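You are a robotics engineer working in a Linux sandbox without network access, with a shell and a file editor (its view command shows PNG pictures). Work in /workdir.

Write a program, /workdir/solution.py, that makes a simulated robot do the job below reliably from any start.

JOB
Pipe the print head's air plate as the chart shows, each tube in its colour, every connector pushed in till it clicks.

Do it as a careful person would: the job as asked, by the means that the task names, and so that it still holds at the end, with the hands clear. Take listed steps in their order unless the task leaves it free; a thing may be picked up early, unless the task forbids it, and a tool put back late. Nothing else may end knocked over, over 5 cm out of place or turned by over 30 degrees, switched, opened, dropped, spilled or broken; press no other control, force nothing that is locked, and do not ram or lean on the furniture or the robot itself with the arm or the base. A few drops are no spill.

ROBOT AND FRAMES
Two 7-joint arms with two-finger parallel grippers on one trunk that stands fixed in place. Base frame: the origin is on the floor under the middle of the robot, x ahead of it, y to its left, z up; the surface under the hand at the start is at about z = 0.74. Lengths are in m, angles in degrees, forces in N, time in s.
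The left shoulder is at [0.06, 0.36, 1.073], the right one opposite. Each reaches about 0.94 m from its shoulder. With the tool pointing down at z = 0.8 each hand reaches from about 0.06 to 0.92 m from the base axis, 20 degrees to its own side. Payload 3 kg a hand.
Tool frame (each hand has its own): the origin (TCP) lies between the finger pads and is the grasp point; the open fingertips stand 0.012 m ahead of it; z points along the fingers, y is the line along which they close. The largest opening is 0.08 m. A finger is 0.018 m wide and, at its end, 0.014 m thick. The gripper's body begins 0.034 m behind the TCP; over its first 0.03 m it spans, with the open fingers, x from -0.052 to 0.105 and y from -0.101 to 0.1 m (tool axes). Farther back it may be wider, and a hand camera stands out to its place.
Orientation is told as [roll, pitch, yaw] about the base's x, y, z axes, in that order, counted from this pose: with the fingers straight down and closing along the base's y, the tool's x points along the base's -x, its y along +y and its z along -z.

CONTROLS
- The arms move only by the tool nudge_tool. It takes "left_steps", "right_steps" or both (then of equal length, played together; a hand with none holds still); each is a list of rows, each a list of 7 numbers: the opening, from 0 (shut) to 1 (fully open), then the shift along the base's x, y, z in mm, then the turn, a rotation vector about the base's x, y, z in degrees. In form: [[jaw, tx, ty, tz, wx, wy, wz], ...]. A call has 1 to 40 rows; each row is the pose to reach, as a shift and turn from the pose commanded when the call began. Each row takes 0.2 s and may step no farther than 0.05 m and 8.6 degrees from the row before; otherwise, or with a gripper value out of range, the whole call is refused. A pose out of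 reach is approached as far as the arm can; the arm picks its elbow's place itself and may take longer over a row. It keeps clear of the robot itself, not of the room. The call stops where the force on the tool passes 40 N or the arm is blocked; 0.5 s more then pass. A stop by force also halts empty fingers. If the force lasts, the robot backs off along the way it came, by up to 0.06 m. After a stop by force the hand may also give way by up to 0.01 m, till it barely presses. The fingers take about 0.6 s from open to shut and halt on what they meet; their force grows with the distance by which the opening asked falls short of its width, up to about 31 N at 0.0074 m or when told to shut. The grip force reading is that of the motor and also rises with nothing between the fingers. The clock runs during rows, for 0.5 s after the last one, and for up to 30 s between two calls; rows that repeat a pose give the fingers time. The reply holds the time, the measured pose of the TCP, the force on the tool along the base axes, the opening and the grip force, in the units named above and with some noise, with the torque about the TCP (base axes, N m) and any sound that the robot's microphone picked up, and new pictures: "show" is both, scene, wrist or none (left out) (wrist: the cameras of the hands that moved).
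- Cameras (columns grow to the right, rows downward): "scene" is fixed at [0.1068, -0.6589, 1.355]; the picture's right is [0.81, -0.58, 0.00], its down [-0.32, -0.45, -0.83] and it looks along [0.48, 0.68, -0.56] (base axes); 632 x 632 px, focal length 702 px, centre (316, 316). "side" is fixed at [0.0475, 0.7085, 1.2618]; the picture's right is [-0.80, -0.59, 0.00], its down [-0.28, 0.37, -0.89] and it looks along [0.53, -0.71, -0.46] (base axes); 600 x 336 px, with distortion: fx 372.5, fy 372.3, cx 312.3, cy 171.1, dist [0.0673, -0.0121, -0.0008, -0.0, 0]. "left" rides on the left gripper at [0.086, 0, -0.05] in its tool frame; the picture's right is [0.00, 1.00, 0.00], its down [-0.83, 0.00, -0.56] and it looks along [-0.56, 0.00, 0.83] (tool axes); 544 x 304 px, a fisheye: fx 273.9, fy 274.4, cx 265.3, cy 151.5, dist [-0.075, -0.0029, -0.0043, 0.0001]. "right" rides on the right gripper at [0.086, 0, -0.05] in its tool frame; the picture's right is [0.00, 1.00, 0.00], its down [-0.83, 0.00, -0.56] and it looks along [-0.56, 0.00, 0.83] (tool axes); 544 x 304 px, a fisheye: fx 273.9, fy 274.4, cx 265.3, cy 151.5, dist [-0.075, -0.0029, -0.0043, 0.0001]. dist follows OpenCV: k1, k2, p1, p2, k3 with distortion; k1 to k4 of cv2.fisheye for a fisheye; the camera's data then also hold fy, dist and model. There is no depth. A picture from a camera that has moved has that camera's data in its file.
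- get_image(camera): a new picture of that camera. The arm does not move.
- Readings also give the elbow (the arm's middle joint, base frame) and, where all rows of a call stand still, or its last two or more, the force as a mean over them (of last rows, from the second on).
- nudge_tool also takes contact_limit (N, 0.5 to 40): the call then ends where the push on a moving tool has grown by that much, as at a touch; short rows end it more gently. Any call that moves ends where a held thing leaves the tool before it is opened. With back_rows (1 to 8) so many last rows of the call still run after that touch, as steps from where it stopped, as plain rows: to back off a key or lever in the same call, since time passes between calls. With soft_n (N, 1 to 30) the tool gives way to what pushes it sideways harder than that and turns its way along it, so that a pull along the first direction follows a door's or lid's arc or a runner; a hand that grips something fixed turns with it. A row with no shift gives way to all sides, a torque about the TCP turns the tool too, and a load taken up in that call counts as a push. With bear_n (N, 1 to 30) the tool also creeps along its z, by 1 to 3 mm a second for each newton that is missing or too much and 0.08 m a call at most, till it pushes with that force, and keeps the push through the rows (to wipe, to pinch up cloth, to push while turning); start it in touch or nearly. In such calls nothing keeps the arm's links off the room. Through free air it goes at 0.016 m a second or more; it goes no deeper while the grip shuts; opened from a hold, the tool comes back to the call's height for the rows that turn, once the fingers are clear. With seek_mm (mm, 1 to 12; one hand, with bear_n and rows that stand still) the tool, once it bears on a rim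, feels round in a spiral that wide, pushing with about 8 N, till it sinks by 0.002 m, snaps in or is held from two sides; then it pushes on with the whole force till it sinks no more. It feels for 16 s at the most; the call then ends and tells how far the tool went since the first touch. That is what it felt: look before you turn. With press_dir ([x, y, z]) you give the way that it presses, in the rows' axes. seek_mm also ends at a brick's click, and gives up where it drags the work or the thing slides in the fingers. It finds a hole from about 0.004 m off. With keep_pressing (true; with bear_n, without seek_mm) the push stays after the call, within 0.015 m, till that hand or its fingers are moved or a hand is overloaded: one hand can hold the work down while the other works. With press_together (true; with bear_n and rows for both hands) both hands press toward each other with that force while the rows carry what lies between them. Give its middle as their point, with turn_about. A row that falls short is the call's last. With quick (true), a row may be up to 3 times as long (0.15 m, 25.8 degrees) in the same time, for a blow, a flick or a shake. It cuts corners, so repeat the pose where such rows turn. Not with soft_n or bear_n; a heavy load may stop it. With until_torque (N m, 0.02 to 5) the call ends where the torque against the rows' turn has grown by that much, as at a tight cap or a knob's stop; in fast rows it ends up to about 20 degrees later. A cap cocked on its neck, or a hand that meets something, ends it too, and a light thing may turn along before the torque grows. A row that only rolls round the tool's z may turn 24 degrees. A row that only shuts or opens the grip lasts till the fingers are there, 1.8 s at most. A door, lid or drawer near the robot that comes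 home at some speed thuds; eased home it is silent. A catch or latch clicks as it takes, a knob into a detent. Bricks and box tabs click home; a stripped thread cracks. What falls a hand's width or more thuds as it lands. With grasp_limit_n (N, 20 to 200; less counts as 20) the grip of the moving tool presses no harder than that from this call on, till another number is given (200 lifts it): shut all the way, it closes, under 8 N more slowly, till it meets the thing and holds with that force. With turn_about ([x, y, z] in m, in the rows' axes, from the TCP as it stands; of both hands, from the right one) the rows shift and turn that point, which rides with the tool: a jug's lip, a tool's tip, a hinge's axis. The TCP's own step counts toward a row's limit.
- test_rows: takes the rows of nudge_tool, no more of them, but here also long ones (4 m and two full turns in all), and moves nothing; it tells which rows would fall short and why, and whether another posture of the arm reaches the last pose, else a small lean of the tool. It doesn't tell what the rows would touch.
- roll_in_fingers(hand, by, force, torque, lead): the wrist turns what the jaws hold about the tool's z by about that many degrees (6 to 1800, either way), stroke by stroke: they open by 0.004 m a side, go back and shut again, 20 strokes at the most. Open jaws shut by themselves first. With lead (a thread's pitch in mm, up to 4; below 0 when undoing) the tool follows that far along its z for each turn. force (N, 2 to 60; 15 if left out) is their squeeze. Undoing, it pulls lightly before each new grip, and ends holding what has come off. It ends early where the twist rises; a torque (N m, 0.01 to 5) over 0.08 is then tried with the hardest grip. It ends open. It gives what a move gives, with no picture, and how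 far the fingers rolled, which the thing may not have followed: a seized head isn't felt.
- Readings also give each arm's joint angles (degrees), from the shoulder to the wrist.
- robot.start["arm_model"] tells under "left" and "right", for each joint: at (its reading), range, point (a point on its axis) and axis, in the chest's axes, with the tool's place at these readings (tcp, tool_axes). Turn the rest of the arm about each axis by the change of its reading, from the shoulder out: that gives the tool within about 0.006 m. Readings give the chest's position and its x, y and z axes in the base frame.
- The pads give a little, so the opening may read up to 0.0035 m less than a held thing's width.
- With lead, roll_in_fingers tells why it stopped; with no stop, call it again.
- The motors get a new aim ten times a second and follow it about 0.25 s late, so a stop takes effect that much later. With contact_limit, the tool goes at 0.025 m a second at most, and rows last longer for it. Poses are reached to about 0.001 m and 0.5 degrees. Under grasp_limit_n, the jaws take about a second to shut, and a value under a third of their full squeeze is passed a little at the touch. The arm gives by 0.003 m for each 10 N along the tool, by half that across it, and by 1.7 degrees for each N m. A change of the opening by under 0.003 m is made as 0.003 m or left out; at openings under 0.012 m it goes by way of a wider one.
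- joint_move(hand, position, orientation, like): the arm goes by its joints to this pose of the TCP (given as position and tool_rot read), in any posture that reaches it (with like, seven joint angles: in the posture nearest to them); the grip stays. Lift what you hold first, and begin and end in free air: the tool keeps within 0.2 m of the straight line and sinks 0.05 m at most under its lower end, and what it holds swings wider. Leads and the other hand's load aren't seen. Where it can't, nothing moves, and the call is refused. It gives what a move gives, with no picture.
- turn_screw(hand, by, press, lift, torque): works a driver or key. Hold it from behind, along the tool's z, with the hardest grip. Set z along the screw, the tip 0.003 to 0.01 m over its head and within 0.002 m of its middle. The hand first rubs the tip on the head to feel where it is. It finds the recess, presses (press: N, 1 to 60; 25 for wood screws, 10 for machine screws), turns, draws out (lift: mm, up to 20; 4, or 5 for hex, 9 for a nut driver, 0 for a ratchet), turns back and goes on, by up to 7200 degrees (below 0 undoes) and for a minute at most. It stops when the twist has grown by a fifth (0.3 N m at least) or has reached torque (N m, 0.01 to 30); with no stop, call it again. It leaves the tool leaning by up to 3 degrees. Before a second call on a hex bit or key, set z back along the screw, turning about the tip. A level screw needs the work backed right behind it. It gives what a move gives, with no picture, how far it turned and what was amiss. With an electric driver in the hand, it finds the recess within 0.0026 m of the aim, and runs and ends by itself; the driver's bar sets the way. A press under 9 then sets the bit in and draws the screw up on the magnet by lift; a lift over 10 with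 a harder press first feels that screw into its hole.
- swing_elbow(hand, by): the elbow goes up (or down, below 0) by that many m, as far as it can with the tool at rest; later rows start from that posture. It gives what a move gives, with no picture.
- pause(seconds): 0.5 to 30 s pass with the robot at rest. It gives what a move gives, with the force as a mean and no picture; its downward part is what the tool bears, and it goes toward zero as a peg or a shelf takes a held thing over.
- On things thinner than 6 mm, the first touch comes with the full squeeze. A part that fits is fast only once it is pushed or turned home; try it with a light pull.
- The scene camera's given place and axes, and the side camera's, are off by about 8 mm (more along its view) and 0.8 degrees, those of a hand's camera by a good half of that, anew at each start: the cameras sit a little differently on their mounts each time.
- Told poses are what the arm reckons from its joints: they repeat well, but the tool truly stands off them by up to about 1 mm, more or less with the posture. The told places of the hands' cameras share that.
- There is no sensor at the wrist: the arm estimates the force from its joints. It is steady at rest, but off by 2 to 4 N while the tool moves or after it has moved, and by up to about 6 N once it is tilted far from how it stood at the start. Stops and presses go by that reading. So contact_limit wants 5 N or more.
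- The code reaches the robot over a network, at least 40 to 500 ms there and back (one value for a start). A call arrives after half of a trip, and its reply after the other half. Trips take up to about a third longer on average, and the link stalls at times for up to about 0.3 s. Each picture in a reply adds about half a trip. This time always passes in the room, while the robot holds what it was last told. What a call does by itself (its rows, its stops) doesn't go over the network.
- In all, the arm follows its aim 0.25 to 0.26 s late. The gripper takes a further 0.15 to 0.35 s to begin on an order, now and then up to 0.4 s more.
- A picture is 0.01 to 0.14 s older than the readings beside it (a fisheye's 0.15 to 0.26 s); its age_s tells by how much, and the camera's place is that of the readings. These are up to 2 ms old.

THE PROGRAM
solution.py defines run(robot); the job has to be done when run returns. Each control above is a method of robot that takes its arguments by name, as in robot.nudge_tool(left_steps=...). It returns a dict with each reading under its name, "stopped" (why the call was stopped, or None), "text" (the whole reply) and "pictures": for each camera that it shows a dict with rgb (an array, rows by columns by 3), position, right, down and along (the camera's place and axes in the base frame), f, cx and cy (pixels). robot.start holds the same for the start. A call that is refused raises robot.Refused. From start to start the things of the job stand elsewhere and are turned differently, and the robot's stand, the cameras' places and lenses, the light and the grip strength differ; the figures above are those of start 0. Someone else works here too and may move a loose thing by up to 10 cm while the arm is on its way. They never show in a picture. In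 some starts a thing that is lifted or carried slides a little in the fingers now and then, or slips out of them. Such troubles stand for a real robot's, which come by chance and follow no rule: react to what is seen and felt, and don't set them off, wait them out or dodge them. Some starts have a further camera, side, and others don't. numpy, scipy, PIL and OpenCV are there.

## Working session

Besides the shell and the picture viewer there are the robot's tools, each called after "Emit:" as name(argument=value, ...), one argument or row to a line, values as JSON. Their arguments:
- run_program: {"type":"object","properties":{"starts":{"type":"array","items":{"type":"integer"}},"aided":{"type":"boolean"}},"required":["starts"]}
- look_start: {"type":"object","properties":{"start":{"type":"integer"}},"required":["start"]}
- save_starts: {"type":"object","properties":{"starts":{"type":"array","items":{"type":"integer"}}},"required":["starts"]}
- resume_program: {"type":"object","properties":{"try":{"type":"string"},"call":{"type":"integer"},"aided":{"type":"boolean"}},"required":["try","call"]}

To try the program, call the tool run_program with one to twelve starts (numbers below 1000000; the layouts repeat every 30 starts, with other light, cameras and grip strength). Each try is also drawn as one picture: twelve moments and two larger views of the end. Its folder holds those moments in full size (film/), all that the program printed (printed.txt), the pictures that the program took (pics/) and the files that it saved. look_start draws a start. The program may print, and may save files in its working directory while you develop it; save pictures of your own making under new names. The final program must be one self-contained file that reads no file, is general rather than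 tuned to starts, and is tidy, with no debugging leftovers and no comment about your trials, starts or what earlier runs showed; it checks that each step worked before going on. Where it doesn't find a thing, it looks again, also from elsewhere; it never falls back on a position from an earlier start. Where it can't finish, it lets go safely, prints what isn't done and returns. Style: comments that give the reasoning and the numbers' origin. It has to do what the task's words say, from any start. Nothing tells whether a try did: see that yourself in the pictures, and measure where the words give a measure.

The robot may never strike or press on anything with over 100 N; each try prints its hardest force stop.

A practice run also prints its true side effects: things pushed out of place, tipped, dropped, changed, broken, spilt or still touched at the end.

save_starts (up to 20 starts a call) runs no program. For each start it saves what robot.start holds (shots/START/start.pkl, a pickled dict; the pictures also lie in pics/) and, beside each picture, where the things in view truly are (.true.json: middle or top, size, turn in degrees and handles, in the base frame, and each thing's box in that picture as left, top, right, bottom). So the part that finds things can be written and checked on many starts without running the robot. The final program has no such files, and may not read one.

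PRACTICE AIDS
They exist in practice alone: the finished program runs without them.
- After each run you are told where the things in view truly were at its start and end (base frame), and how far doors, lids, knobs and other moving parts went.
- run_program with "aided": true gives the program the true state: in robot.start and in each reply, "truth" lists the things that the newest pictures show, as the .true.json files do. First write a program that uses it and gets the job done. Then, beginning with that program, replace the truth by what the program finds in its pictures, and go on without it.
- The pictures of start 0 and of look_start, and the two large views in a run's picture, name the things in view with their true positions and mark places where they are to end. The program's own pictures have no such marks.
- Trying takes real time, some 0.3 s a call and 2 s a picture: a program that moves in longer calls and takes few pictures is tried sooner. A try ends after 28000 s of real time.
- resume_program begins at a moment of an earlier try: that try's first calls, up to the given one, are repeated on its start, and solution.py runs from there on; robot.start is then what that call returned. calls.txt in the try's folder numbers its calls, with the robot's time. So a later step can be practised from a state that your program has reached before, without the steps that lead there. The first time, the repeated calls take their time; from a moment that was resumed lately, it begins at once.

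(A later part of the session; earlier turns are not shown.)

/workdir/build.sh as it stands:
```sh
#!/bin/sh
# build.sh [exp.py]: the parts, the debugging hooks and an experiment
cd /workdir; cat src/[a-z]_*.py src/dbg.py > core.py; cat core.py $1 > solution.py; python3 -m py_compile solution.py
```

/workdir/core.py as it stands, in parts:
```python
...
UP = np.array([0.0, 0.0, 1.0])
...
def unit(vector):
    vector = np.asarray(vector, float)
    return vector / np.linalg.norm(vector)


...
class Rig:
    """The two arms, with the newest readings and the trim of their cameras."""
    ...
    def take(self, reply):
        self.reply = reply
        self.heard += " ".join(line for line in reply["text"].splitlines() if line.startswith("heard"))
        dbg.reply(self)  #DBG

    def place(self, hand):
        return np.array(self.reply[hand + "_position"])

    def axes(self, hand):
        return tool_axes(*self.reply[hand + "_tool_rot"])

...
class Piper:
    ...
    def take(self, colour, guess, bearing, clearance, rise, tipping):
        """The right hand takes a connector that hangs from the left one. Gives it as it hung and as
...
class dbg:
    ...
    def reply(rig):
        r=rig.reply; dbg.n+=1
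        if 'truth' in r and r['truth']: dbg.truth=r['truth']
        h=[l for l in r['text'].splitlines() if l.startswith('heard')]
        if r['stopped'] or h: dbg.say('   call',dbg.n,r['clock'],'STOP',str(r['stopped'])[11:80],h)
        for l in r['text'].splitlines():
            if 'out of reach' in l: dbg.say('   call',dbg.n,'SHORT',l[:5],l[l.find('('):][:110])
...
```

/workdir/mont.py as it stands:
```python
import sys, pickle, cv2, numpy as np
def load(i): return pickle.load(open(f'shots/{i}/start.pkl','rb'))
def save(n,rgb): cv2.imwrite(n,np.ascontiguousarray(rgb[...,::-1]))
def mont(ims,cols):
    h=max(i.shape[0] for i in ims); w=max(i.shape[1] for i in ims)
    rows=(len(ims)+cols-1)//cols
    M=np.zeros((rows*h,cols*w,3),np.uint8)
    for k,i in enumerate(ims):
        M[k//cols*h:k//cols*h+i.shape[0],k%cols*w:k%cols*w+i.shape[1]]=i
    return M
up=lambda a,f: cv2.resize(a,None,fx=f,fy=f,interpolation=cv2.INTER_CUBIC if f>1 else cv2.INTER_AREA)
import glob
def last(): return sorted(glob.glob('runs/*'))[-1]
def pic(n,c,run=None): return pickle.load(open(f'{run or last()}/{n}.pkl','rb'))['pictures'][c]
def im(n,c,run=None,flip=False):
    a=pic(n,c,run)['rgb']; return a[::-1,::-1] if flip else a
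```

```bash
cd /workdir && cat src/c_plate.py src/d_table.py
```

```text
# ---------------------------------------------------------------- the plate

TABLE = 0.74
COLLAR_TOP = TABLE + 0.056
# The ports' blue collars, (x, y) from the middle of the plate, as measured on it.
PORTS = {
    "AIR": (-0.0755, 0.1143), "P": (-0.0733, 0.0434),
    "1A": (-0.049, -0.0258), "1B": (-0.086, -0.0258),
    "2A": (-0.049, -0.0878), "2B": (-0.086, -0.0878),
    "3A": (-0.049, -0.1498), "3B": (-0.086, -0.1498),
    "SQUEEGEE DOWN": (0.078, 0.1588), "SQUEEGEE UP": (0.078, 0.0948),
    "FLOOD DOWN": (0.078, 0.0368), "FLOOD UP": (0.078, -0.0272),
    "LIFT DOWN": (0.078, -0.0852), "LIFT UP": (0.078, -0.1492),
}


class Plate:
    """Where the plate lies: its middle at the collars' height, and its turn in degrees."""

    def __init__(self, middle, yaw):
        self.middle, self.yaw = np.array(middle, float), yaw

    def at(self, x, y, z=0.0):
        return self.middle + turn(UP * self.yaw) @ [x, y, z]

    def port(self, name):
        return self.at(*PORTS[name])

    def covers(self, point):
        return np.all(np.abs((point - self.middle) @ turn(UP * self.yaw))[:2] < (0.125, 0.175))


def blueness(picture, points):
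    colours = picture.sample(points)
    return np.maximum(colours[..., 2] - colours[..., 0], 0) / picture.rgb.mean()


def disc(inner, outer, step, size):
    """A soft-edged ring on a square of pixels, as weights that sum to one."""
    offsets = np.arange(-size, size + 1) * step
    radius = np.hypot(offsets[:, None], offsets[None, :])
    ring = np.clip((outer - radius) / step + 0.5, 0, 1) * np.clip((radius - inner) / step + 0.5, 0, 1)
    return (ring / ring.sum()).astype(np.float32)


def spot_plate(picture):
    """The plate roughly, from one picture: the place where its pattern of collars fits best."""
    step, margin = 0.001, 220
    grid = level_grid([0.56, -0.07, COLLAR_TOP], (0.36, 0.46), step)
    collar = disc(0.004, 0.007, step, 11) - disc(0.008, 0.011, step, 11)
    # Clipped, so that one very blue thing does not outweigh several collars.
    fit = np.clip(cv2.filter2D(blueness(picture, grid), -1, collar), 0, 0.2) * picture.shows(grid) / 0.2
    fit = np.pad(cv2.dilate(fit, np.ones((3, 3))), margin)
    rows, columns = grid.shape[:2]
    best_count, best = 8, None
    for yaw in range(-20, 21):
        offsets = np.round(np.array(list(PORTS.values())) @ turn(UP * yaw)[:2, :2].T / step).astype(int) + margin
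        count = sum(fit[i:i + rows, j:j + columns] for i, j in offsets)
        count = cv2.blur(count, (3, 3))
        if count.max() > best_count:
            best_count, best = count.max(), Plate(grid[np.unravel_index(count.argmax(), count.shape)], yaw)
    return best


def find_collar(picture, guess, reach):
    """The centre of the collar's top near guess, on the level of guess, or None. The top is a
    blue ring from 4 to 7 mm radius round a grey middle. Only its inner edge is matched, since
    the outer one melts into whatever lies behind it."""
    step, size = 0.00025, 23
    sight = picture.eye - guess
    pixel = np.linalg.norm(sight) / picture.focal[0]
    if not picture.shows(guess, margin=10) or unit(sight)[2] < 0.6:
        return None
    grid = level_grid(guess, reach + size * step, step)
    blue = blueness(picture, grid)
    mask = (disc(-1, 0.0056, step, size) > 0).astype(np.float32)
    ring = cv2.GaussianBlur(disc(0.0037, 0.0075, step, 2 * size), (0, 0), 1.2 * pixel / step)[size:-size, size:-size]
    ring = ring / ring.max()
    match = np.nan_to_num(cv2.matchTemplate(blue, ring, cv2.TM_CCOEFF_NORMED, mask=mask), posinf=0, neginf=0)
    centred = (ring - ring[mask > 0].mean()) * mask
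    match[cv2.matchTemplate(blue, centred, cv2.TM_CCORR) < 0.15 * (centred ** 2).sum()] = 0
    i, j = np.unravel_index(match.argmax(), match.shape)
    around = match[max(i - 1, 0):i + 2, max(j - 1, 0):j + 2]
    if match[i, j] < 0.8 or around.shape != (3, 3) or not around.all():
        return None
    peak = [(a - c) / (2 * (a - 2 * b + c)) for a, b, c in (around[:, 1], around[1])]
    return grid[i + size, j + size] + np.r_[peak, 0] * step


def calibrate(rig, plate, pictures):
    """Fits the plate's pose and both cameras' trims to the collars in all pictures. The hands are
    turned differently in each, which tells an error of a camera's mount from one of the plate."""
    hands = list(pictures)
    prior = np.array([0.005] * 3 + [0.01] * 3)     # about how far a camera is off
    state = np.r_[plate.middle, plate.yaw, np.concatenate([rig.trim[hand] for hand in hands])]

    def apply(state):
        for k, hand in enumerate(hands):
            rig.trim[hand] = state[4 + 6 * k:10 + 6 * k].copy()
            for picture in pictures[hand]:
                picture.set_trim(rig.trim[hand])
        return Plate(state[:3], state[3])

    def misfit(state):
        fitted = apply(state)
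        errors = [picture.project(fitted.port(name)) - pixel for picture, name, pixel in seen]
        return np.concatenate(errors + [0.3 * rig.trim[hand] / prior for hand in hands])

    for reach in (0.016, 0.005, 0.003):
        plate, seen = apply(state), []
        for picture in sum(pictures.values(), []):
            for name in PORTS:
                centre = find_collar(picture, plate.port(name), reach)
                if centre is not None:
                    seen.append((picture, name, picture.project(centre)))
        if len(seen) < 5 * sum(map(len, pictures.values())):
            return None
        result = least_squares(misfit, state, loss="soft_l1", f_scale=0.5, x_scale="jac")
        state = result.x
    dbg.say("calibrated", len(seen), np.median(np.abs(result.fun)).round(2), state[:4].round(4), *[(rig.trim[hand] * 1000).round(1) for hand in hands])  #DBG
    return apply(state) if np.median(np.abs(result.fun)) < 0.6 else None


def meeting_point(rays, guess):
    """The point nearest to the rays, each (origin, direction), leaning to guess where they leave it open."""
    weight, total = 0.05 * np.eye(3), 0.05 * guess
    for origin, direction in rays:
        off_ray = np.eye(3) - np.outer(direction, direction)
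        weight, total = weight + off_ray, total + off_ray @ origin
    return np.linalg.solve(weight, total)

# ---------------------------------------------------------------- tubes on the table

# A connector, along its axis from the middle of its coloured barrel: a metal stem ahead, a metal
# taper behind, and from there the tube.
BARREL_HALF, BARREL_RADIUS = 0.013, 0.0065
CONNECTOR_HALF, STEM_RADIUS = 0.023, 0.0025
TUBE_RADIUS, TUBE_LENGTH = 0.002, 0.33
CELL = 0.001        # of the table's map


def likeness(rgb, colour, brightness):
    """How much each pixel has a tube's colour, from 0 to 1. Ratios make it independent of the
    light; the table's tan has a red excess of about 0.2, the orange tubes' one of 0.55."""
    red, green, blue = rgb[..., 0], rgb[..., 1], rgb[..., 2]
    if colour == "green":
        value = (green - np.maximum(red, blue)) / (green + 0.1 * brightness) / 0.35
    elif colour == "orange":
        value = ((red - np.maximum(green, blue)) / (red + 0.1 * brightness) - 0.25) / 0.25
    else:
        value = (1.0 - rgb.max(axis=-1) / brightness) / 0.55 - 2 * np.abs(green - red) / brightness
    return np.clip(value, 0, 1).astype(np.float32)


class TableMap:
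    """What one picture shows of the table round a place, as seen from straight above."""

    def __init__(self, picture, middle, half):
        grid = level_grid([middle[0], middle[1], TABLE + 0.004], half, CELL)
        self.corner, self.seen = grid[0, 0], picture.shows(grid)
        rgb = picture.sample(grid)
        # The table is what most of the picture's warm pixels have in common.
        warm = self.seen & (rgb[..., 0] > 1.25 * rgb[..., 2])
        top = np.median(rgb[warm if warm.any() else self.seen], axis=0)
        self.like = {colour: likeness(rgb, colour, top.mean()) * self.seen for colour in ("black", "green", "orange")}
        ratio = np.log((cv2.GaussianBlur(rgb, (0, 0), 1.5) + 2) / (top + 2))
        # A shadow dims all three colours alike and by less than half.
        self.foreign = (np.ptp(ratio, axis=-1) > 0.2) | (ratio.mean(axis=-1) < -0.6)
        self.bulk = cv2.morphologyEx(self.foreign.astype(np.uint8), cv2.MORPH_OPEN, np.ones((21, 21))) & self.seen

    def read(self, image, points):
        cells = (np.asarray(points)[..., :2] - self.corner[:2]) / CELL
        return ndimage.map_coordinates(image, np.moveaxis(cells, -1, 0), order=1, output=np.float32)

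    def ridge(self, colour):
        """Bright on thin lines of the colour, dark on areas of it."""
        like = self.like[colour]
        return like - cv2.morphologyEx(like, cv2.MORPH_OPEN, np.ones((9, 9)))

    def barrels(self, colour):
        """(middle, axis) of each patch of the colour that has a barrel's size."""
        core = cv2.morphologyEx((self.like[colour] > 0.6).astype(np.uint8), cv2.MORPH_OPEN,
                                (disc(-1, 3.6, 1, 4) > 0.01).astype(np.uint8))
        labels, count = ndimage.label(core)
        for label in range(1, count + 1):
            cells = np.argwhere(labels == label)
            spread, axes = np.linalg.eigh(np.cov(cells.T))
            width, length = np.sqrt(12 * spread) * CELL
            if 0.008 < width < 0.019 and 0.018 < length < 0.036:
                yield self.corner + np.r_[cells.mean(axis=0) * CELL, 0], np.r_[axes[:, 1], 0]

    def trace(self, colour, start, direction, length):
        """Follows a tube in steps of 5 mm, keeping the forty best ways, so that it gets across
        places where another tube lies on it. Gives the points and how clearly each is seen."""
        ridge = self.ridge(colour)
        paths, headings, scores = start[None, None], np.radians([bearing_of(direction)]), np.zeros(1)
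        bends = np.radians([-26, -16, -8, -3, 0, 3, 8, 16, 26])
        for _ in range(round(length / 0.005)):
            heading = (headings[:, None] + bends).ravel()
            parent = np.repeat(np.arange(len(paths)), len(bends))
            ahead = paths[parent, -1] + 0.005 * np.stack([np.cos(heading), np.sin(heading), 0 * heading], axis=-1)
            score = scores[parent] + self.read(ridge, ahead) - 1.5 * np.tile(bends, len(paths)) ** 2
            order = np.argsort(-score)
            alike = np.round(np.c_[ahead[order, :2] / 0.001, heading[order] / 0.1])
            keep = order[np.sort(np.unique(alike, axis=0, return_index=True)[1])[:40]]
            paths = np.concatenate([paths[parent[keep]], ahead[keep, None]], axis=1)
            headings, scores = heading[keep], score[keep]
        return paths[0], self.read(ridge, paths[0])

    def tubes(self, colour):
        """For each connector of the colour, the course of its tube, from the end of its taper."""
        for middle, axis in self.barrels(colour):
            starts = [(middle + way * CONNECTOR_HALF, way) for way in (axis, -axis)]
            clarity = [self.trace(colour, *start, 0.04)[1][1:].mean() for start in starts]
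            if max(clarity) > 0.3:
                yield self.trace(colour, *starts[np.argmax(clarity)], TUBE_LENGTH - 0.02)


def box(x_range, y_range, step):
    """Points that fill a level rectangle."""
    x, y = (np.arange(low, high + step / 2, step) for low, high in (x_range, y_range))
    return np.stack(np.broadcast_arrays(x[:, None], y[None, :], 0.0), axis=-1).reshape(-1, 3)


SIDE = {"left": 1, "right": -1}
SHOULDER = {"left": np.array([0.06, 0.36, 1.073]), "right": np.array([0.06, -0.36, 1.073])}
PINCH_OPENING = 0.013
# What a hand that points down covers, in its tool's x and y: the open fingers, and its body with
# the camera, which come down to 5 cm over the table.
FINGER_AREA = np.r_[box((-0.011, 0.011), (0.006, 0.022), 0.002), box((-0.011, 0.011), (-0.022, -0.006), 0.002)]
BODY_AREA = np.r_[box((-0.03, 0.03), (-0.105, 0.105), 0.005), box((-0.055, 0.12), (-0.025, 0.025), 0.005)]


def best_pinch(table, plate, hand, colour, from_end, failed):
    """Where best to pinch a tube of the colour. from_end is the least, the best and the most distance
    from a barrel's middle; failed are points that did not work. The left hand has its camera on the
    side of the longer part, the right one on the other side. Gives the point, the hand's yaw, the
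    tube's course round the point and that distance; or None."""
    best_cost, best = 80, None
    others = np.max([like for name, like in table.like.items() if name != colour], axis=0)
    near_others, foreign = cv2.dilate(others, np.ones((9, 9))), table.foreign.astype(np.uint8)
    first, wanted, last = (round((distance - CONNECTOR_HALF) / 0.005) for distance in from_end)
    for path, clarity in table.tubes(colour):
        if plate.covers(path[0]):
            continue
        # A gap in the tube that has another colour is a tube lying on top, which would be dragged.
        # A tube that itself lies on another is best taken first.
        covered = np.sum((clarity < 0.3) & (table.read(others, path) > 0.5))
        layer = 1 if covered else -1 if table.read(near_others, path).max() > 0.7 else 0
        for index in range(first, last + 1):
            point = path[index]
            if clarity[:index + 3].mean() < 0.25 or clarity[index - 1:index + 2].min() < 0.2:
                continue
            forward = bearing_of((path[index - 2] - path[index + 2]) * SIDE[hand])
            for skew in (0, -12, 12, -24, 24):
                # The wrist turns 164 degrees either way from the middle of its range.
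                middle = bearing_of(point - SHOULDER[hand]) - 45 * SIDE[hand]
                yaw = (forward + skew - middle + 180) % 360 - 180 + middle
                axes = tool_axes(0, 0, yaw)
                fingers, body = point + FINGER_AREA @ axes.T, point + BODY_AREA @ axes.T
                # What is not table in front of the plate is the floor, which is no obstacle.
                blocked = table.read(table.bulk, body) * (body[:, 0] > plate.middle[0] - 0.15)
                cost = (150 * table.read(foreign, fingers).mean() + 150 * blocked.mean()
                        + layer + 0.25 * abs(index - wanted) + 0.04 * abs(skew)
                        + 0.4 * max(abs(yaw - middle) - 140, 0)
                        + 100 * max(np.linalg.norm((point - SHOULDER[hand])[:2]) - 0.74, 0)
                        + sum(4 * (np.linalg.norm(point - other) < 0.015) for other in failed))
                if cost < best_cost:
                    best_cost, best = cost, (point, yaw, path[index - 4:index + 5], CONNECTOR_HALF + 0.005 * index)
    dbg.say("  best", hand, colour, best_cost, *(best or ())[:2], *(best or ())[3:])  #DBG
    return best


def tube_offset(picture, colour, course, across):
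    """How far across its course a tube lies in a close picture, or None if it is not there."""
    table, shifts = TableMap(picture, course.mean(axis=0), 0.06), np.arange(-0.008, 0.0081, 0.0005)
    clarity = table.read(ndimage.gaussian_filter(table.ridge(colour), 1), course + shifts[:, None, None] * across)
    clarity = clarity.mean(axis=1)
    dbg.say("  over", shifts[clarity.argmax()] * 1000, clarity.max())  #DBG
    return shifts[clarity.argmax()] * across if clarity.max() > 0.45 else None
```

```bash
cd /workdir && cat src/e_fit.py; cat tr.py st.py lg.sh v4.py; ls runs | tail -15
```

```text
# ---------------------------------------------------------------- a connector in the air

class Connector:
    """The middle of a connector's barrel, and the way its stem points."""

    def __init__(self, middle, axis):
        self.middle, self.axis = np.asarray(middle, float), unit(axis)

    def along(self, distance):
        return self.middle + np.multiply.outer(distance, self.axis)

    def facing(self, picture):
        """The two directions square to the axis: across the picture, and towards the camera."""
        across = unit(np.cross(self.axis, picture.eye - self.middle))
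        return across, np.cross(across, self.axis)

    def changed(self, change):
        return Connector(self.middle + change[:3], self.axis + change[3:])


def colour_map(picture, colour):
    """The likeness of each pixel. A black barrel has a quarter of the table's brightness, and the
    metal at its ends over a half."""
    brightness = np.percentile(picture.rgb.mean(axis=-1), 70)
    if colour == "black":
        return np.clip(np.log(brightness / (picture.rgb.max(axis=-1) + 1)) / np.log(5), 0, 1).astype(np.float32)
    return likeness(picture.rgb, colour, brightness)


def spot_connector(pictures, colour, guess, reach):
    """The place within reach of guess where every picture has a barrel's patch of the colour,
    with other colours at its sides and ends. Gives the connector and its score, up to 1."""
    likes = [colour_map(picture, colour) for picture in pictures]
    for reach, step in ((reach, 0.003), (0.005, 0.001)):
        span = np.arange(-reach, reach + step / 2, step)
        places = guess.middle + np.stack(np.meshgrid(span, span, span), axis=-1).reshape(len(span) ** 2, -1, 3)
        scores = []
        for picture, like in zip(pictures, likes):
            across = guess.facing(picture)[0]

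            def mean_at(alongs, acrosses):
                return np.mean([picture.sample(places + (a * guess.axis + b * across) / 1000, like)
                                for a in alongs for b in acrosses], axis=0)

            sides = np.maximum(mean_at((-7, 0, 7), (-10,)), mean_at((-7, 0, 7), (10,)))
            fit = mean_at((-10, -4, 4, 10), (-3, 3)) - (sides + mean_at((-16, 16), (-4, 0, 4))) / 2
            scores.append(fit * picture.shows(places))
        # Connectors that are already in their ports don't count.
        score = (np.min(scores, axis=0) + np.mean(scores, axis=0)) / 2 * (places[..., 2] > COLLAR_TOP + 0.06)
        guess = Connector(places.reshape(-1, 3)[score.argmax()], guess.axis)
    return guess, score.max()


def spot_tube(pictures, colour, guess):
    """Where an upright tube passes the level of guess, within 3 cm of it; or None."""
    places, ridges = level_grid(guess, 0.03, 0.0005), []
    for picture in pictures:
        like, across = colour_map(picture, colour), unit(np.cross(UP, picture.eye - guess))
        middle, *sides = (picture.sample(places + across * aside, like) for aside in (0, -0.004, 0.004))
        ridges.append(middle - np.maximum(*sides))
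    score = ndimage.gaussian_filter(np.min(ridges, axis=0), 2)
    dbg.say("  tube", dbg.n, (places.reshape(-1, 3)[score.argmax()] - guess) * 1000, score.max())  #DBG
    return places.reshape(-1, 3)[score.argmax()] if score.max() > 0.25 else None


# The sides of a connector's outline: where along the axis, the radius there, and whether it has
# the tube's colour. Stem and tube lie far from the middle, so they tell the tilt best.
SIDES = np.array([(at, BARREL_RADIUS, 1) for at in np.linspace(-0.0105, 0.0105, 12)]
                 + [(at, STEM_RADIUS, 0) for at in np.linspace(0.017, 0.0205, 5)]
                 + [(at, TUBE_RADIUS, 1) for at in np.linspace(-0.026, -0.031, 6)])


def outline(connector, picture, reference):
    """Points on the outline as a picture sees it, the way out of the connector at each, and
    whether it has the tube's colour there. reference settles which rims are on the outline."""
    across, front = connector.facing(picture)
    parts = []
    for way in (-1, 1):
        parts.append((connector.along(SIDES[:, 0]) + way * SIDES[:, 1:2] * across, way * across, SIDES[:, 2]))
        # Of an end that faces the camera, the far rim is the outline; the metal hides its middle.
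        far = way * reference.axis @ (picture.eye - reference.along(way * BARREL_HALF)) > 0
        angles = np.radians([-60, -52, 52, 60] if far else [-45, -27, -9, 9, 27, 45])[:, None]
        rim = np.sin(angles) * across + np.cos(angles) * (-front if far else front)
        parts.append((connector.along(way * BARREL_HALF) + BARREL_RADIUS * rim, way * connector.axis, np.ones(len(rim))))
    points = np.concatenate([part[0] for part in parts])
    normals = np.concatenate([np.broadcast_to(part[1], part[0].shape) for part in parts])
    return points, normals, np.concatenate([part[2] for part in parts]) > 0


def find_edges(picture, like, points, normals, coloured, reach):
    """For each point, the pixel within reach along its normal where the colour changes most.
    Gives the pixels, the normals in the picture, and whether there is an edge of the right kind."""
    pixels = picture.project(points)
    outward = picture.project(points + normals * 1e-4) - pixels
    outward /= np.linalg.norm(outward, axis=1, keepdims=True)
    steps = np.arange(-reach - 2, reach + 2.01, 0.125)
    lines = (pixels[:, None] + outward[:, None] * steps[:, None]).astype(np.float32)
    colours, likes = (cv2.remap(image, lines[..., 0], lines[..., 1], cv2.INTER_CUBIC) for image in (picture.rgb, like))
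    change = np.linalg.norm(ndimage.gaussian_filter1d(colours, 5, axis=1, order=1), axis=-1)
    # Only true peaks count, so that the slope of a stronger edge nearby is not taken for one.
    change *= change == ndimage.maximum_filter1d(change, 5, axis=1)
    leaving = likes[:, :-32] - likes[:, 32:]
    strength = change[:, 16:-16] * np.where(coloured[:, None], np.clip(leaving - 0.1, 0, 0.3), 0.3)
    found = (strength.max(axis=1) > 0.05) & picture.shows(points)
    return pixels + outward * steps[16 + strength.argmax(axis=1), None], outward, found


def fit_connector(pictures, colour, start):
    """Fits the outline to its edges in the pictures. Gives the connector and the share of its
    outline that lies within a pixel of an edge."""
    likes = [colour_map(picture, colour) for picture in pictures]
    # Connectors hang much alike, and a black one's faint edges say less about its tilt than that.
    leeway = np.array([0.01] * 3 + [0.015 if colour == "black" else 0.04] * 3)
    connector, state = start, np.zeros(6)
    for reach in (6, 4, 3, 2, 1.5):
        edges = [find_edges(picture, like, *outline(connector, picture, connector), reach)
                 for picture, like in zip(pictures, likes)]

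        def misfit(state):
            moved = start.changed(leeway * state)
            errors = [np.sum((picture.project(outline(moved, picture, connector)[0]) - pixels) * outward, axis=1) * found
                      for picture, (pixels, outward, found) in zip(pictures, edges)]
            return np.concatenate(errors + [0.5 * state])

        result = least_squares(misfit, state, loss="soft_l1", f_scale=0.5)
        state = result.x
        connector = start.changed(leeway * state)
    return connector, np.mean(np.concatenate([found for _, _, found in edges]) & (np.abs(result.fun[:-6]) < 1))


def fit_any_tilt(pictures, colour, start):
    """The same, also for a connector that a kink in its tube has tilted far from start."""
    best = fit_connector(pictures, colour, start)
    for tilt in (20, 45):
        if best[1] < 0.75:
            starts = (Connector(start.middle, turn(level(bearing) * tilt) @ start.axis) for bearing in range(0, 360, 45))
            best = max(best, *(fit_connector(pictures, colour, other) for other in starts), key=lambda fit: fit[1])
    return best


def measure_held(picture, colour, guess, sideways):
    """A connector in the fingers, which keep it in the camera's plane; sideways is that plane's
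    normal. The barrel's ends stand out against the metal: where they are gives its height, and
    how long it looks its distance. None if neither end is seen."""
    front = unit(np.cross(sideways, guess.axis))
    front *= np.sign(front @ (picture.eye - guess.middle))
    alongs = np.arange(-0.03, 0.03, 0.0001)
    line = guess.along(alongs) + front * BARREL_RADIUS
    strip = line[:, None] + np.linspace(-0.0012, 0.0012, 5)[:, None] * sideways
    change = np.linalg.norm(ndimage.gaussian_filter1d(picture.sample(strip).mean(axis=1), 3, axis=0, order=1), axis=1)
    change *= (change == ndimage.maximum_filter1d(change, 5)) * picture.shows(line, margin=1)
    like = ndimage.gaussian_filter1d(picture.sample(strip, colour_map(picture, colour)).mean(axis=1), 3)
    rise, filled = np.roll(like, -9) - np.roll(like, 9), ndimage.uniform_filter1d(like, 100) > 0.45
    tops = change * np.clip(rise - 0.12, 0, 1) * np.roll(filled, -55) * (alongs < 0)
    bottoms = change * np.clip(-rise - 0.12, 0, 1) * np.roll(filled, 55) * (alongs > 0)
    # A length that is off by 1.3 mm stands for 5 mm in distance, which is all the fingers allow.
    length = alongs[None, :] - alongs[:, None]
    pairs = np.outer(tops, bottoms) * (np.abs(length - 2 * BARREL_HALF + 0.0004) < 0.0013)
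    if pairs.max() > 0.25 * tops.max() * bottoms.max():
        top, bottom = np.unravel_index(pairs.argmax(), pairs.shape)
        rims = picture.eye + ((line[top] + line[bottom]) / 2 - picture.eye) * 0.0258 / length[top, bottom]
        return Connector(rims - front * BARREL_RADIUS, guess.axis)
    # The top may lie past the picture's edge, the bottom behind another tube.
    for edges, way in ((tops, 1), (bottoms, -1)):
        if edges.max() > 0.25 * max(tops.max(), bottoms.max()):
            return Connector(guess.along(alongs[edges.argmax()] + way * BARREL_HALF), guess.axis)
    return None
import sys,re,glob
# tr.py RUN pattern nbefore [max per start] [starts]
run,pat,nb=sys.argv[1],sys.argv[2],int(sys.argv[3]); mx=int(sys.argv[4]) if len(sys.argv)>4 else 1
def short(l):
    l=l.strip()
    for a,b in ((r' STOP row (\d+) \((.)\w+ hand\): ',r' STOP \2\1 '),('the force on the tool ',''),(r'it sank and bears again.*?side','sank'),(r'changed by as much as was( as?)?','contact'),(r' real \d+',''),(r' op [\d.]+ q \[[^]]*\]',''),('heard: ',''),(r' \[\]$',''),(r' op 0.01[12]\d*$',''),(r'TROUBLE a move was stopped.*?at (\d+ N).*',r'TROUBLE \1'),(r'^call ',''),(r'^(== [A-Z ]*) call (\d+).*',r'\1 \2'),(r' true (\[[^]]*\]) tilt (\d+)',r' T\1/\2'),(r' l \[.*? r \[',' r ['),(r'\(row.*?: the arm ','('),(r' \d+\.\d STOP',' STOP')):
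        l=re.sub(a,b,l)
    return l[:170]
for d in sorted(glob.glob(f'runs/{run}_start*')):
    s=d.split('start')[1]
    if len(sys.argv)>5 and s not in sys.argv[5].split(','): continue
    L=[short(l) for l in open(d+'/log.txt') if not re.search(r'OFF right 0.0(0[789]|1[01])\d* 0(\.\d)? |^  pinched',l)]; k=0
    for i,l in enumerate(L):
        if re.search(pat,l) and k<mx: k+=1; print(f'#{s}:','|'.join(L[max(0,i-nb):i+1]))
import sys,re,glob
# per insertion: port, held before, tip after seek, how it clicked
for d in sorted(glob.glob(f'runs/{sys.argv[1]}_start*')):
    out=[]; cur=None
    for l in open(d+'/log.txt'):
        m=re.match(r'\s*port (.*) \d \[',l)
        if m: cur=[''.join(w[0] if len(w)>3 else w for w in m.group(1).split())]; out.append(cur); continue
        if cur is None: continue
        if re.search(r'locate|==|LEAN',l): cur=None; continue
        m=re.search(r'held \d+ \[(.*?),(.*?)\] tip \[(.*?),(.*?),(.*?)\]',l)
        if m:
            h,dp,x,y,z=map(float,m.groups())
            if len(cur)==1: cur.append(f'({h:.0f},{dp:.1f})')
            if z<0: cur.append(f'{(x*x+y*y)**.5:.0f}/{-z:.0f}'+('!' if 'snap' in l else ''))
        m=re.search(r'STOP row (\d+).*changed',l)
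        if m: cur.append('r'+m.group(1))
        if 'shoulder' in l: cur.append('SH'+('!' if 'snap' in l else 'x'))
    print(d.split('start')[1]+':','; '.join(' '.join(c) for c in out))
#!/bin/sh
# lg.sh run [from call] : the log, shortened
sed -e 's/ STOP row \([0-9]*\) (\(.\)[a-z]* hand): / STOP \2\1 /' -e 's/the force on the tool //' -e 's/it sank and bears again, or is held from two side/sank/' -e 's/changed by as much as was as*/contact/' -e 's/ real [0-9]*//' -e 's/ op [0-9.]* q \[[^]]*\]//g' -e 's/ true \[[^]]*\]//' -e 's/heard: //' -e 's/ tilt [0-9]* op/ op/' -e 's/ \[\]$//' -e 's/ op 0.01[12][0-9]*$//' -e 's/^  *//' -e 's/\(== [A-Z ]* call [0-9]* t [0-9.]*\).*/\1/' runs/$1/log.txt | grep -v "^pinched\|STOP l[0-9]* contact$\|^calibrated" | cut -c1-150 | tr '\n' '|' | sed 's/|==/\n==/g' | tail -n ${2:-9}; echo
from off import *
# v4.py cols run:n,n ... ; hand pictures or scene pictures by number
ims=[]
for a in sys.argv[2:]:
    run,ns=a.split(':'); run=glob.glob(f'runs/*{run}')[0] if '_' in run else sorted(glob.glob(f'runs/*_start{run}'))[-1]
    for n in ns.split(','):
        f=glob.glob(f'{run}/s{int(n):03d}_*.png')
        if f: im=up(cv2.imread(f[0])[...,::-1],304/632*1.78)[int(os.environ.get('Y',110)):][:304].copy(); tag=f[0].split('_')[-1]
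        else: r=pickle.load(open(f'{run}/p{int(n):03d}.pkl','rb')); im=u8(r['data']['rgb'])[::-1,::-1].copy(); tag=r['tag']
        cv2.putText(im,f"{run[5:]} {n} {tag}",(3,im.shape[0]-6),0,.45,(255,255,0),1); ims.append(im)
save('v/a.png',mont(ims,int(sys.argv[1])))
024_start2
025_start15
025_start2
025_start3
025_start7
026_start0
026_start1
026_start11
026_start13
026_start15
026_start19
026_start22
026_start25
026_start3
026_start7
```

```bash
cd /workdir && python3 tr.py 026 'TROUBLE' 5 2; ls runs/026_start15 | head -80 | tr '\n' ' '; cat off.py
```

```text
#0: 133 OFF right 0.0122 0 [35,57,12,82,35,8,-55]|held 133 [7.5,-4.4] tip [0.2,0.9,-6.8]  |137 OFF right 0.0144 0 [38,55,8,82,33,9,-50]|138 OFF right 0.0139 0 [39,55,7,82,33,10,-49]|shoulder  call 139 t 260.2 r [0.659,0.191,0.841] [0,-37,60]|TROUBLE a connector does not click
#0: held 166 [7.3,-4.4] tip [0.3,0.8,-6.7]  |held 169 [7.3,-4.4] tip [0.4,0.7,-7.8]  |173 OFF right 0.0129 0 [42,55,3,80,42,11,-56]|174 OFF right 0.0126 0 [43,55,2,80,42,12,-55]|shoulder  call 175 t 343.6 r [0.659,0.191,0.84] [0,-37,60]|TROUBLE a connector does not click
#1: held 523 [9.1,-4.0] tip [1.5,2.4,-6.3]  |525 STOP r13 contact |held 525 [9.1,-4.0] tip [1.4,2.3,-6.4]  |529 STOP r18 contact |shoulder  call 530 t 917.7 r [0.608,-0.204,0.841] [0,-37,60]|TROUBLE a connector does not click
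#11: held 119 [10.2,-4.0] |port SQUEEGEE DOWN 2 [-0.589,0.321,0.694]|held 128 [10.2,-4.0] tip [0.4,0.2,2.2]  |130 STOP r5 sank|held 130 [10.2,-4.0] tip [2.3,4.8,-13.3]   op 0.0109|TROUBLE the connector slipped out
#11: held 186 [8.8,-4.0] tip [-0.6,0.4,1.8]  |188 STOP r5 the held thing left the tool; the commanded pose |held 188 [8.8,-4.0] tip [-0.8,0.4,-15.6]   op 0.0|held 191 [8.8,-4.0] tip [-0.8,0.4,-16.0]   op 0.0|shoulder  call 197 t 322.2 r [0.658,0.19,0.827] [0,-37,60]|TROUBLE a connector does not click
#13: 416 STOP r13 contact |held 416 [8.9,-7.2] tip [-0.2,-0.8,-6.0]  T[-1.1, -1.5, -0.2]/8|420 OFF right 0.0045 0 [25,24,5,127,103,17,-130]|421 STOP r2 the held thing left the tool; the commanded pose |shoulder  call 422 t 745.4 r [0.56,-0.093,0.834] [0,-37,60]|TROUBLE a connector does not click
#13: 478 STOP r5 sank|held 478 [7.2,-6.4] tip [-0.1,-0.4,-6.5]  T[0.0, -1.7, 0.5]/6|480 STOP r10 contact |held 480 [7.2,-6.4] tip [0.1,-0.3,-6.5]  T[-0.1, -1.8, 0.4]/6|shoulder  call 486 t 866.0 r [0.393,-0.155,0.829] [0,-41,85]|TROUBLE a connector does not click
#15: 238 STOP r13 contact  ['snap']|held 238 [8.8,-5.5] tip [0.2,0.8,-10.0] snap T[-0.6, -1.0, -0.1]/4|LEAN 246 pressed 1A:51/36 1B:51/32 P:11/135|247 OFF right 0.0066 0 [23,23,23,124,-16,34,-63]|248 STOP r4 passed its limit at 50 N (t|TROUBLE 50 N
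#19: 238 STOP r5 sank ['snap']|held 238 [8.3,-4.4] tip [-0.1,-0.4,-10.1] snap T[-0.0, 0.2, 0.2]/2|LEAN 246 pressed 1A:51/31 1B:51/31 P:15/144|247 OFF right 0.0063 0 [-101,-24,137,129,28,34,-105]|248 STOP r5 passed its limit at 55 N (t|TROUBLE 55 N
#22: 248 STOP r5 sank ['snap']|held 248 [7.0,-4.7] tip [-0.6,0.7,-9.6] snap T[-0.2, -0.8, -0.2]/2|LEAN 256 pressed 1A:52/34 1B:50/31 P:14/141|257 OFF right 0.0066 0 [-93,-40,123,118,48,47,-119]|258 STOP r5 passed its limit at 50 N (t|TROUBLE 50 N
#25: 102 SHORT left  (would meet the robot's body; short by 0.004 m and 0.0 degrees)|102 OFF left 0.0615 0.3 [52,-9,-71,174,-44,12,-63]|103 SHORT left  (would meet the robot's body; short by 0.003 m and 0.0 degrees)|104 SHORT left  (would meet the robot's body; short by 0.003 m and 0.0 degrees)|104 OFF left 0.0705 0.3 [52,-9,-71,174,-44,12,-63]|TROUBLE the black tube could not be picked up
#25: 194 SHORT left  (would meet the robot's body; short by 0.005 m and 0.0 degrees)|194 OFF left 0.0598 0.2 [57,-8,-73,174,-41,12,-72]|195 SHORT left  (would meet the robot's body; short by 0.004 m and 0.0 degrees)|196 SHORT left  (would meet the robot's body; short by 0.003 m and 0.0 degrees)|196 OFF left 0.0688 0.2 [57,-8,-73,174,-41,12,-72]|TROUBLE the black tube could not be picked up
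#3: 143 OFF right 0.0123 0 [32,62,13,73,28,11,-52]|held 143 [8.5,-10.5] tip [-0.1,-0.6,-6.5]  |147 OFF right 0.0059 0 [36,63,7,68,25,16,-45]|148 OFF right 0.0059 0 [36,63,7,67,25,17,-45]|shoulder  call 149 t 305.9 r [0.709,0.19,0.833] [0,-37,60]|TROUBLE a connector does not click
#3: 179 OFF right 0.0126 0 [37,64,6,67,34,16,-51]|held 179 [7.3,-3.6] tip [1.4,2.6,-6.4]  |183 OFF right 0.0128 0 [39,62,4,68,32,17,-49]|184 OFF right 0.0125 0 [39,62,3,68,32,18,-48]|shoulder  call 185 t 392.0 r [0.708,0.19,0.841] [0,-37,60]|TROUBLE a connector does not click
#7: 79 STOP r5 sank|held 79 [6.7,-4.0] tip [-2.2,-3.1,-8.7]  T[2.2, -4.9, -1.0]/8|held 84 [6.5,-4.0] tip [1.3,5.1,1.8]  T[1.8, -4.8, -1.5]/7|86 STOP r5 sank|held 86 [6.5,-4.0] tip [6.1,5.6,-8.7]  T[2.1, -5.3, -1.0]/15|TROUBLE the stem did not find AIR
#7: 615 STOP r11 contact |held 615 [7.9,-7.6] tip [0.3,-2.8,-7.6]  |619 OFF right 0.0054 0 [-48,26,43,137,45,34,-133]|620 OFF right 0.0051 0 [-48,26,43,137,45,34,-132]|shoulder  call 621 t 1206.2 r [0.543,-0.315,0.832] [0,-41,85]|TROUBLE a connector does not click
cal.pkl calls.txt film film.png log.txt p005.pkl p007.pkl p009.pkl p011.pkl p013.pkl p016.pkl p018.pkl p020.pkl p026.pkl p031.pkl p041.pkl p043.pkl p047.pkl p051.pkl p053.pkl p066.pkl p068.pkl p072.pkl p080.pkl p082.pkl p087.pkl p094.pkl p097.pkl p102.pkl p112.pkl p114.pkl p118.pkl p122.pkl p124.pkl p137.pkl p139.pkl p143.pkl p151.pkl p153.pkl p158.pkl p173.pkl p176.pkl p181.pkl p191.pkl p193.pkl p197.pkl p201.pkl p203.pkl p216.pkl p218.pkl p222.pkl p230.pkl p232.pkl p237.pkl pics printed.txt s095_lean.png s167_lean.png s174_lean.png s246_lean.png s249_trouble.png s257_end.png solution.py from core import *
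import glob, sys
from mont import save, mont, up, last
def recs(run,tag=None,hand=None):
    out=[]
    for f in sorted(glob.glob(f'{run}/p[0-9]*.pkl')):
        r=pickle.load(open(f,'rb')); r['n']=int(f[-7:-4]); r['run']=run
        if (tag is None or r['tag'].startswith(tag)) and (hand is None or r['hand']==hand): out.append(r)
    return out
def P(r,trim=None): return Picture(r['data'],r['trim'] if trim is None else trim)
def u8(a): return np.ascontiguousarray(np.clip(a,0,255).astype(np.uint8))
def dot(im,uv,col=(255,255,0),r=1,f=1):
    for p in np.reshape(uv,(-1,2)): cv2.circle(im,(int(round(((p[0]+.5)*f-.5)*16)),int(round(((p[1]+.5)*f-.5)*16))),int(r*16),col,-1,cv2.LINE_AA,4)
```

```bash
cd /workdir && python3 - <<'E'
import cv2,numpy as np
from mont import *
ims=[cv2.imread(f'runs/026_start{s}/{n}')[...,::-1] for s,n in ((15,'s246_lean.png'),(15,'s249_trouble.png'),(19,'s246_lean.png'),(19,'s249_trouble.png'))]
save('v/a.png',mont([np.ascontiguousarray(i[100:560]) for i in ims],2))
E
sed -n 244,250p runs/026_start15/calls.txt | cut -c1-250; tail -8 runs/026_start15/log.txt | cut -c1-300
```

```text
244 438.2 s nudge_tool
245 443.9 s pause
246 444.1 s get_image
247 445.5 s nudge_tool
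248 447.0 s nudge_tool
249 447.2 s get_image
250 448.9 s nudge_tool
TROUBLE a move was stopped: stopped in row 4 (right hand): the force on the tool passed its limit at 50 N (the readings are from after the stop); the commanded pose is now the measured one
 call 248 t 447.0 real 1027 l [0.461,0.359,1.12] [0,0,-90] op 0.0198 q [1,-28,-1,139,-1,69,-89] r [0.472,0.006,0.864] [-5,2,119] op 0.0021 q [21,19,20,130,-19,29,-62]
   call 253 SHORT right (row 1: the arm can't take that pose from this posture; short by 0.0 m and 3.0 degrees)
   call 254 456.9 STOP row 3 (right hand): the force on the tool changed by as much as was a []
   call 255 458.3 STOP row 4 (right hand): the force on the tool changed by as much as was a []
   call 256 459.4 STOP row 3 (right hand): the force on the tool passed its limit at 48 N (t []
FATAL a move was stopped: stopped in row 3 (right hand): the force on the tool passed its limit at 48 N (the readings are from after the stop); the commanded pose is now the measured one
 call 256 t 459.4 real 1087 l [0.46,0.36,1.12] [0,0,-90] op 0.0247 q [2,-28,-2,139,-1,69,-89] r [0.47,0.008,0.872] [-10,3,117] op 0.025 q [24,17,18,132,-26,24,-54]
```

View /workdir/v/a.png

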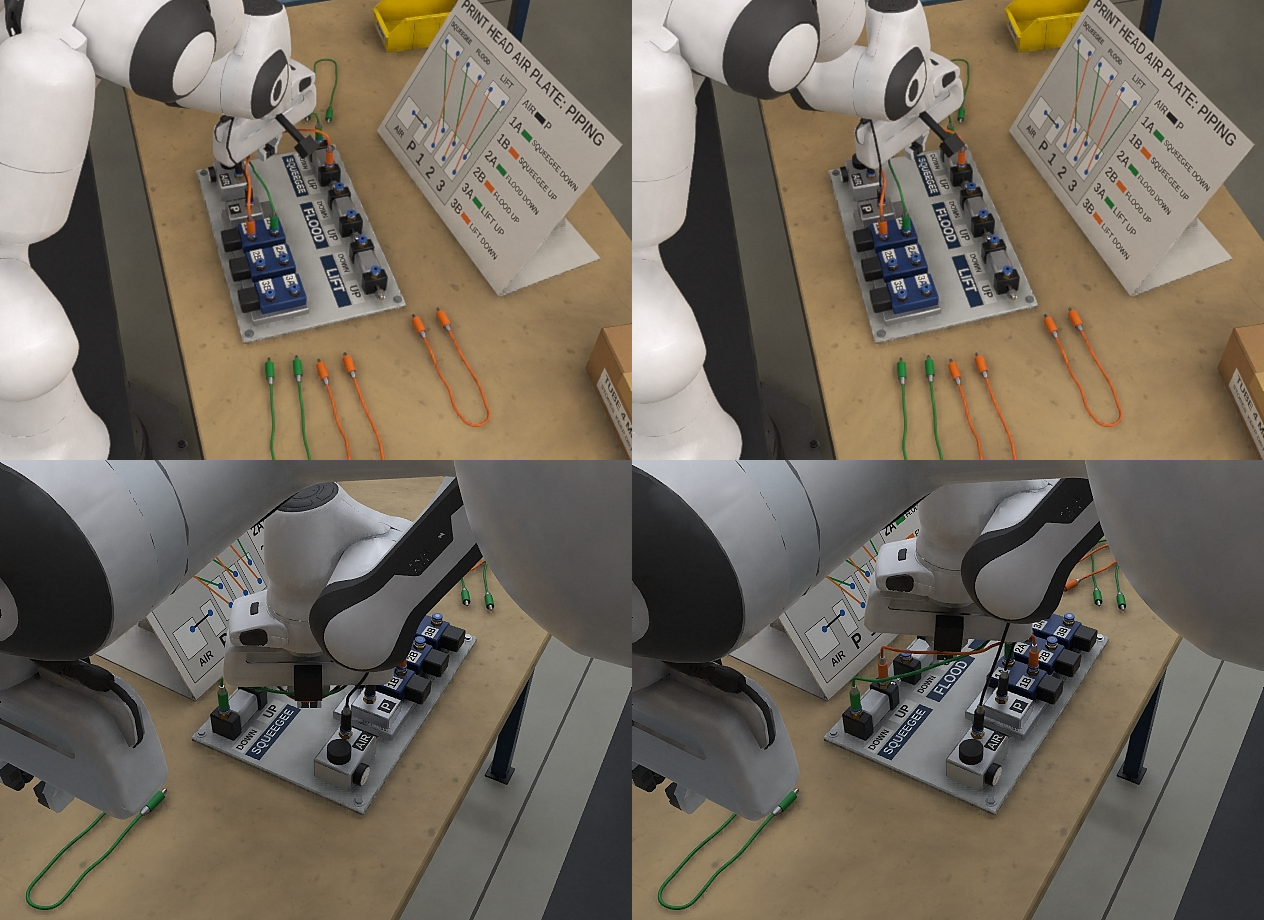

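```bash
cd /workdir && cat > exp.py <<'E'
def run(robot):
    rig=Rig(robot); rig.jaw={'left':0 if robot.start['left_opening']<.005 else 1,'right':0}
    p0=rig.place('right'); ax=rig.axes('right'); out=unit(-ax[:,2]*[1,1,0]); side=np.cross(UP,out)
    def rep(t,pic=True):
        r=rig.reply; f=np.array(r['right_ft_force']); d=(rig.place('right')-p0)*1000; s=''
        if pic:
            x=robot.get_image(camera='right'); ts=[c for c in x.get('truth') or [] if 'connector' in c['name']]
            if ts:
                c=min(ts,key=lambda c:np.linalg.norm(np.array(c['centre'])-p0)); e=(np.array(c['centre'])-p0)*1000; s=f"conn {e@out:.1f} {e@side:.1f} {e[2]:.1f} tilt {c['tilt']}"
        print(t,f"d {d@out:.1f} {d@side:.1f} {d[2]:.1f} F {f@out:.1f} {f@side:.1f} {f[2]:.1f}",np.round(r['right_tool_rot'],1),s,rig.heard,(r['stopped'] or '')[20:70])
    def step(v):
        rig.take(robot.nudge_tool(right_steps=[[0,*(np.array(v)*k).tolist(),0,0,0] for k in (.5,1,1,1)]))
    rep('start')
    for k in range(8):
        step(-UP*2); rep('down',k%2)
        if rig.reply['right_ft_force'][2]>25 or rig.heard: break
    for name,v,n in (('out',out,2),('in',-out,4),('out',out,2),('side',side,2),('-side',-side,4)):
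        for k in range(n):
            if rig.heard: return
            step(v*2); rep(name)
E
./build.sh exp.py; grep -n "held 13[0-9]\|call 1[23][0-9]" runs/026_start0/log.txt | cut -c1-140 | head; grep -n "held 1[34][0-9]\|call 1[34][0-9]" runs/026_start3/log.txt | cut -c1-140 | head
```

```text
33:   call 130 241.7 STOP row 5 (right hand): it sank and bears again, or is held from two side []
34:   held 130 [7.5,-4.4] tip [0.2,0.7,-6.8]   op 0.0119
35:   call 132 OFF right 0.0122 0 [34,57,13,82,35,7,-55]
36:   call 133 OFF right 0.0122 0 [35,57,12,82,35,8,-55]
37:   held 133 [7.5,-4.4] tip [0.2,0.9,-6.8]   op 0.0117
38:   call 137 OFF right 0.0144 0 [38,55,8,82,33,9,-50]
39:   call 138 OFF right 0.0139 0 [39,55,7,82,33,10,-49]
40:  shoulder  call 139 t 260.2 real 545 l [0.678,0.235,1.01] [42,0,-155] op 0.0029 q [43,16,-40,118,68,50,-197] r [0.659,0.191,0.841] [0,-3
42: call 139 t 260.2 real 545 l [0.678,0.235,1.01] [42,0,-155] op 0.0029 q [43,16,-40,118,68,50,-197] r [0.659,0.191,0.841] [0,-37,60] op 0.
33:   held 131 [9.4,-8.8] tip [2.4,2.4,2.9]   op 0.0122
34:   call 133 272.0 STOP row 5 (right hand): it sank and bears again, or is held from two side []
35:   held 133 [9.4,-8.8] tip [1.6,8.0,-10.9]   op 0.0119
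36:   held 138 [8.5,-10.5] tip [1.5,-1.3,1.2]   op 0.0119
37:   call 140 287.6 STOP row 5 (right hand): it sank and bears again, or is held from two side []
38:   held 140 [8.5,-10.5] tip [-0.3,-0.8,-6.5]   op 0.0119
39:   call 142 OFF right 0.0124 0 [32,62,14,73,28,10,-53]
40:   call 143 OFF right 0.0123 0 [32,62,13,73,28,11,-52]
41:   held 143 [8.5,-10.5] tip [-0.1,-0.6,-6.5]   op 0.0119
42:   call 147 OFF right 0.0059 0 [36,63,7,68,25,16,-45]
```

Emit:
resume_program(
  try="026_start0",
  call=130,
  aided=true,
)

```text
start 0: the program ran to its end; ended at 254 s after 11 calls; force stops 0; side effects: air plugb is still touched; air tube black is still touched; air tube green is still touched; picture: runs/027_start0/film.png
truly, at the start (base frame, m): black air tube middle [0.392, 0.361, 0.743]; black tube connector middle [0.394, 0.256, 0.746], turned 31.0 degrees; black tube connector middle [0.433, 0.265, 0.746], turned -178.0 degrees; green air tube middle [0.722, 0.356, 0.744]; green tube connector middle [0.756, 0.254, 0.746], turned -155.0 degrees; green tube connector middle [0.781, 0.276, 0.746], turned -157.0 degrees; orange air tube middle [0.682, 0.364, 0.744]; orange tube connector middle [0.658, 0.264, 0.746], turned 174.0 degrees; orange tube connector middle [0.683, 0.261, 0.747], turned -153.0 degrees; green air tube middle [0.362, -0.285, 0.742]; green tube connector middle [0.387, -0.183, 0.746], turned -24.0 degrees; green tube connector middle [0.423, -0.2, 0.746], turned -24.0 degrees; orange air tube middle [0.516, -0.326, 0.743]; orange tube connector middle [0.526, -0.222, 0.746], turned 87.0 degrees; orange tube connector middle [0.564, -0.234, 0.746], turned 2.0 degrees; green air tube middle [0.477, 0.37, 0.743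]
truly, at the end (base frame, m): black air tube middle [0.533, 0.075, 0.886]; black tube connector middle [0.504, 0.146, 0.809], turned 105.0 degrees; black tube connector middle [0.506, 0.074, 0.81], turned 124.0 degrees; green air tube middle [0.722, 0.356, 0.744]; green tube connector middle [0.756, 0.254, 0.746], turned -155.0 degrees; green tube connector middle [0.781, 0.276, 0.746], turned -157.0 degrees; orange air tube middle [0.682, 0.364, 0.744]; orange tube connector middle [0.658, 0.264, 0.746], turned 174.0 degrees; orange tube connector middle [0.683, 0.261, 0.747], turned -153.0 degrees; green air tube middle [0.362, -0.285, 0.742]; green tube connector middle [0.387, -0.183, 0.746], turned -24.0 degrees; green tube connector middle [0.423, -0.2, 0.746], turned -24.0 degrees; orange air tube middle [0.516, -0.326, 0.743]; orange tube connector middle [0.526, -0.222, 0.746], turned 87.0 degrees; orange tube connector middle [0.564, -0.234, 0.746], turned 2.0 degrees; green air tube middle [0.674, 0.217, 0.938]
start d 0.0 0.0 0.0 F 1.5 -1.3 -0.8 [  2.2 -38.3  58.9] conn -70.6 -34.6 -73.9 tilt 90  ght hand): it sank and bears again, or is held fro
down d 0.0 -0.1 0.0 F 2.2 -1.8 2.2 [  2.1 -38.4  59. ]   
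down d 0.0 -0.1 0.0 F 3.2 -2.3 5.3 [  2.1 -38.5  59. ] conn -70.6 -34.6 -73.9 tilt 90  
down d 0.0 -0.1 0.0 F 4.5 -3.0 8.3 [  2.1 -38.5  59. ]   
down d 0.1 -0.2 0.0 F 5.5 -3.6 11.4 [  2.1 -38.6  59. ] conn -70.6 -34.6 -73.9 tilt 90  
down d 0.1 -0.2 0.0 F 6.6 -4.2 14.5 [  2.  -38.7  59. ]   
down d 0.1 -0.2 0.0 F 7.6 -4.9 17.6 [  2.  -38.7  59. ] conn -70.6 -34.6 -73.9 tilt 90  
down d -0.1 -0.2 -4.4 F 6.7 -5.2 15.9 [  2.  -38.7  59. ]  heard: snap
```

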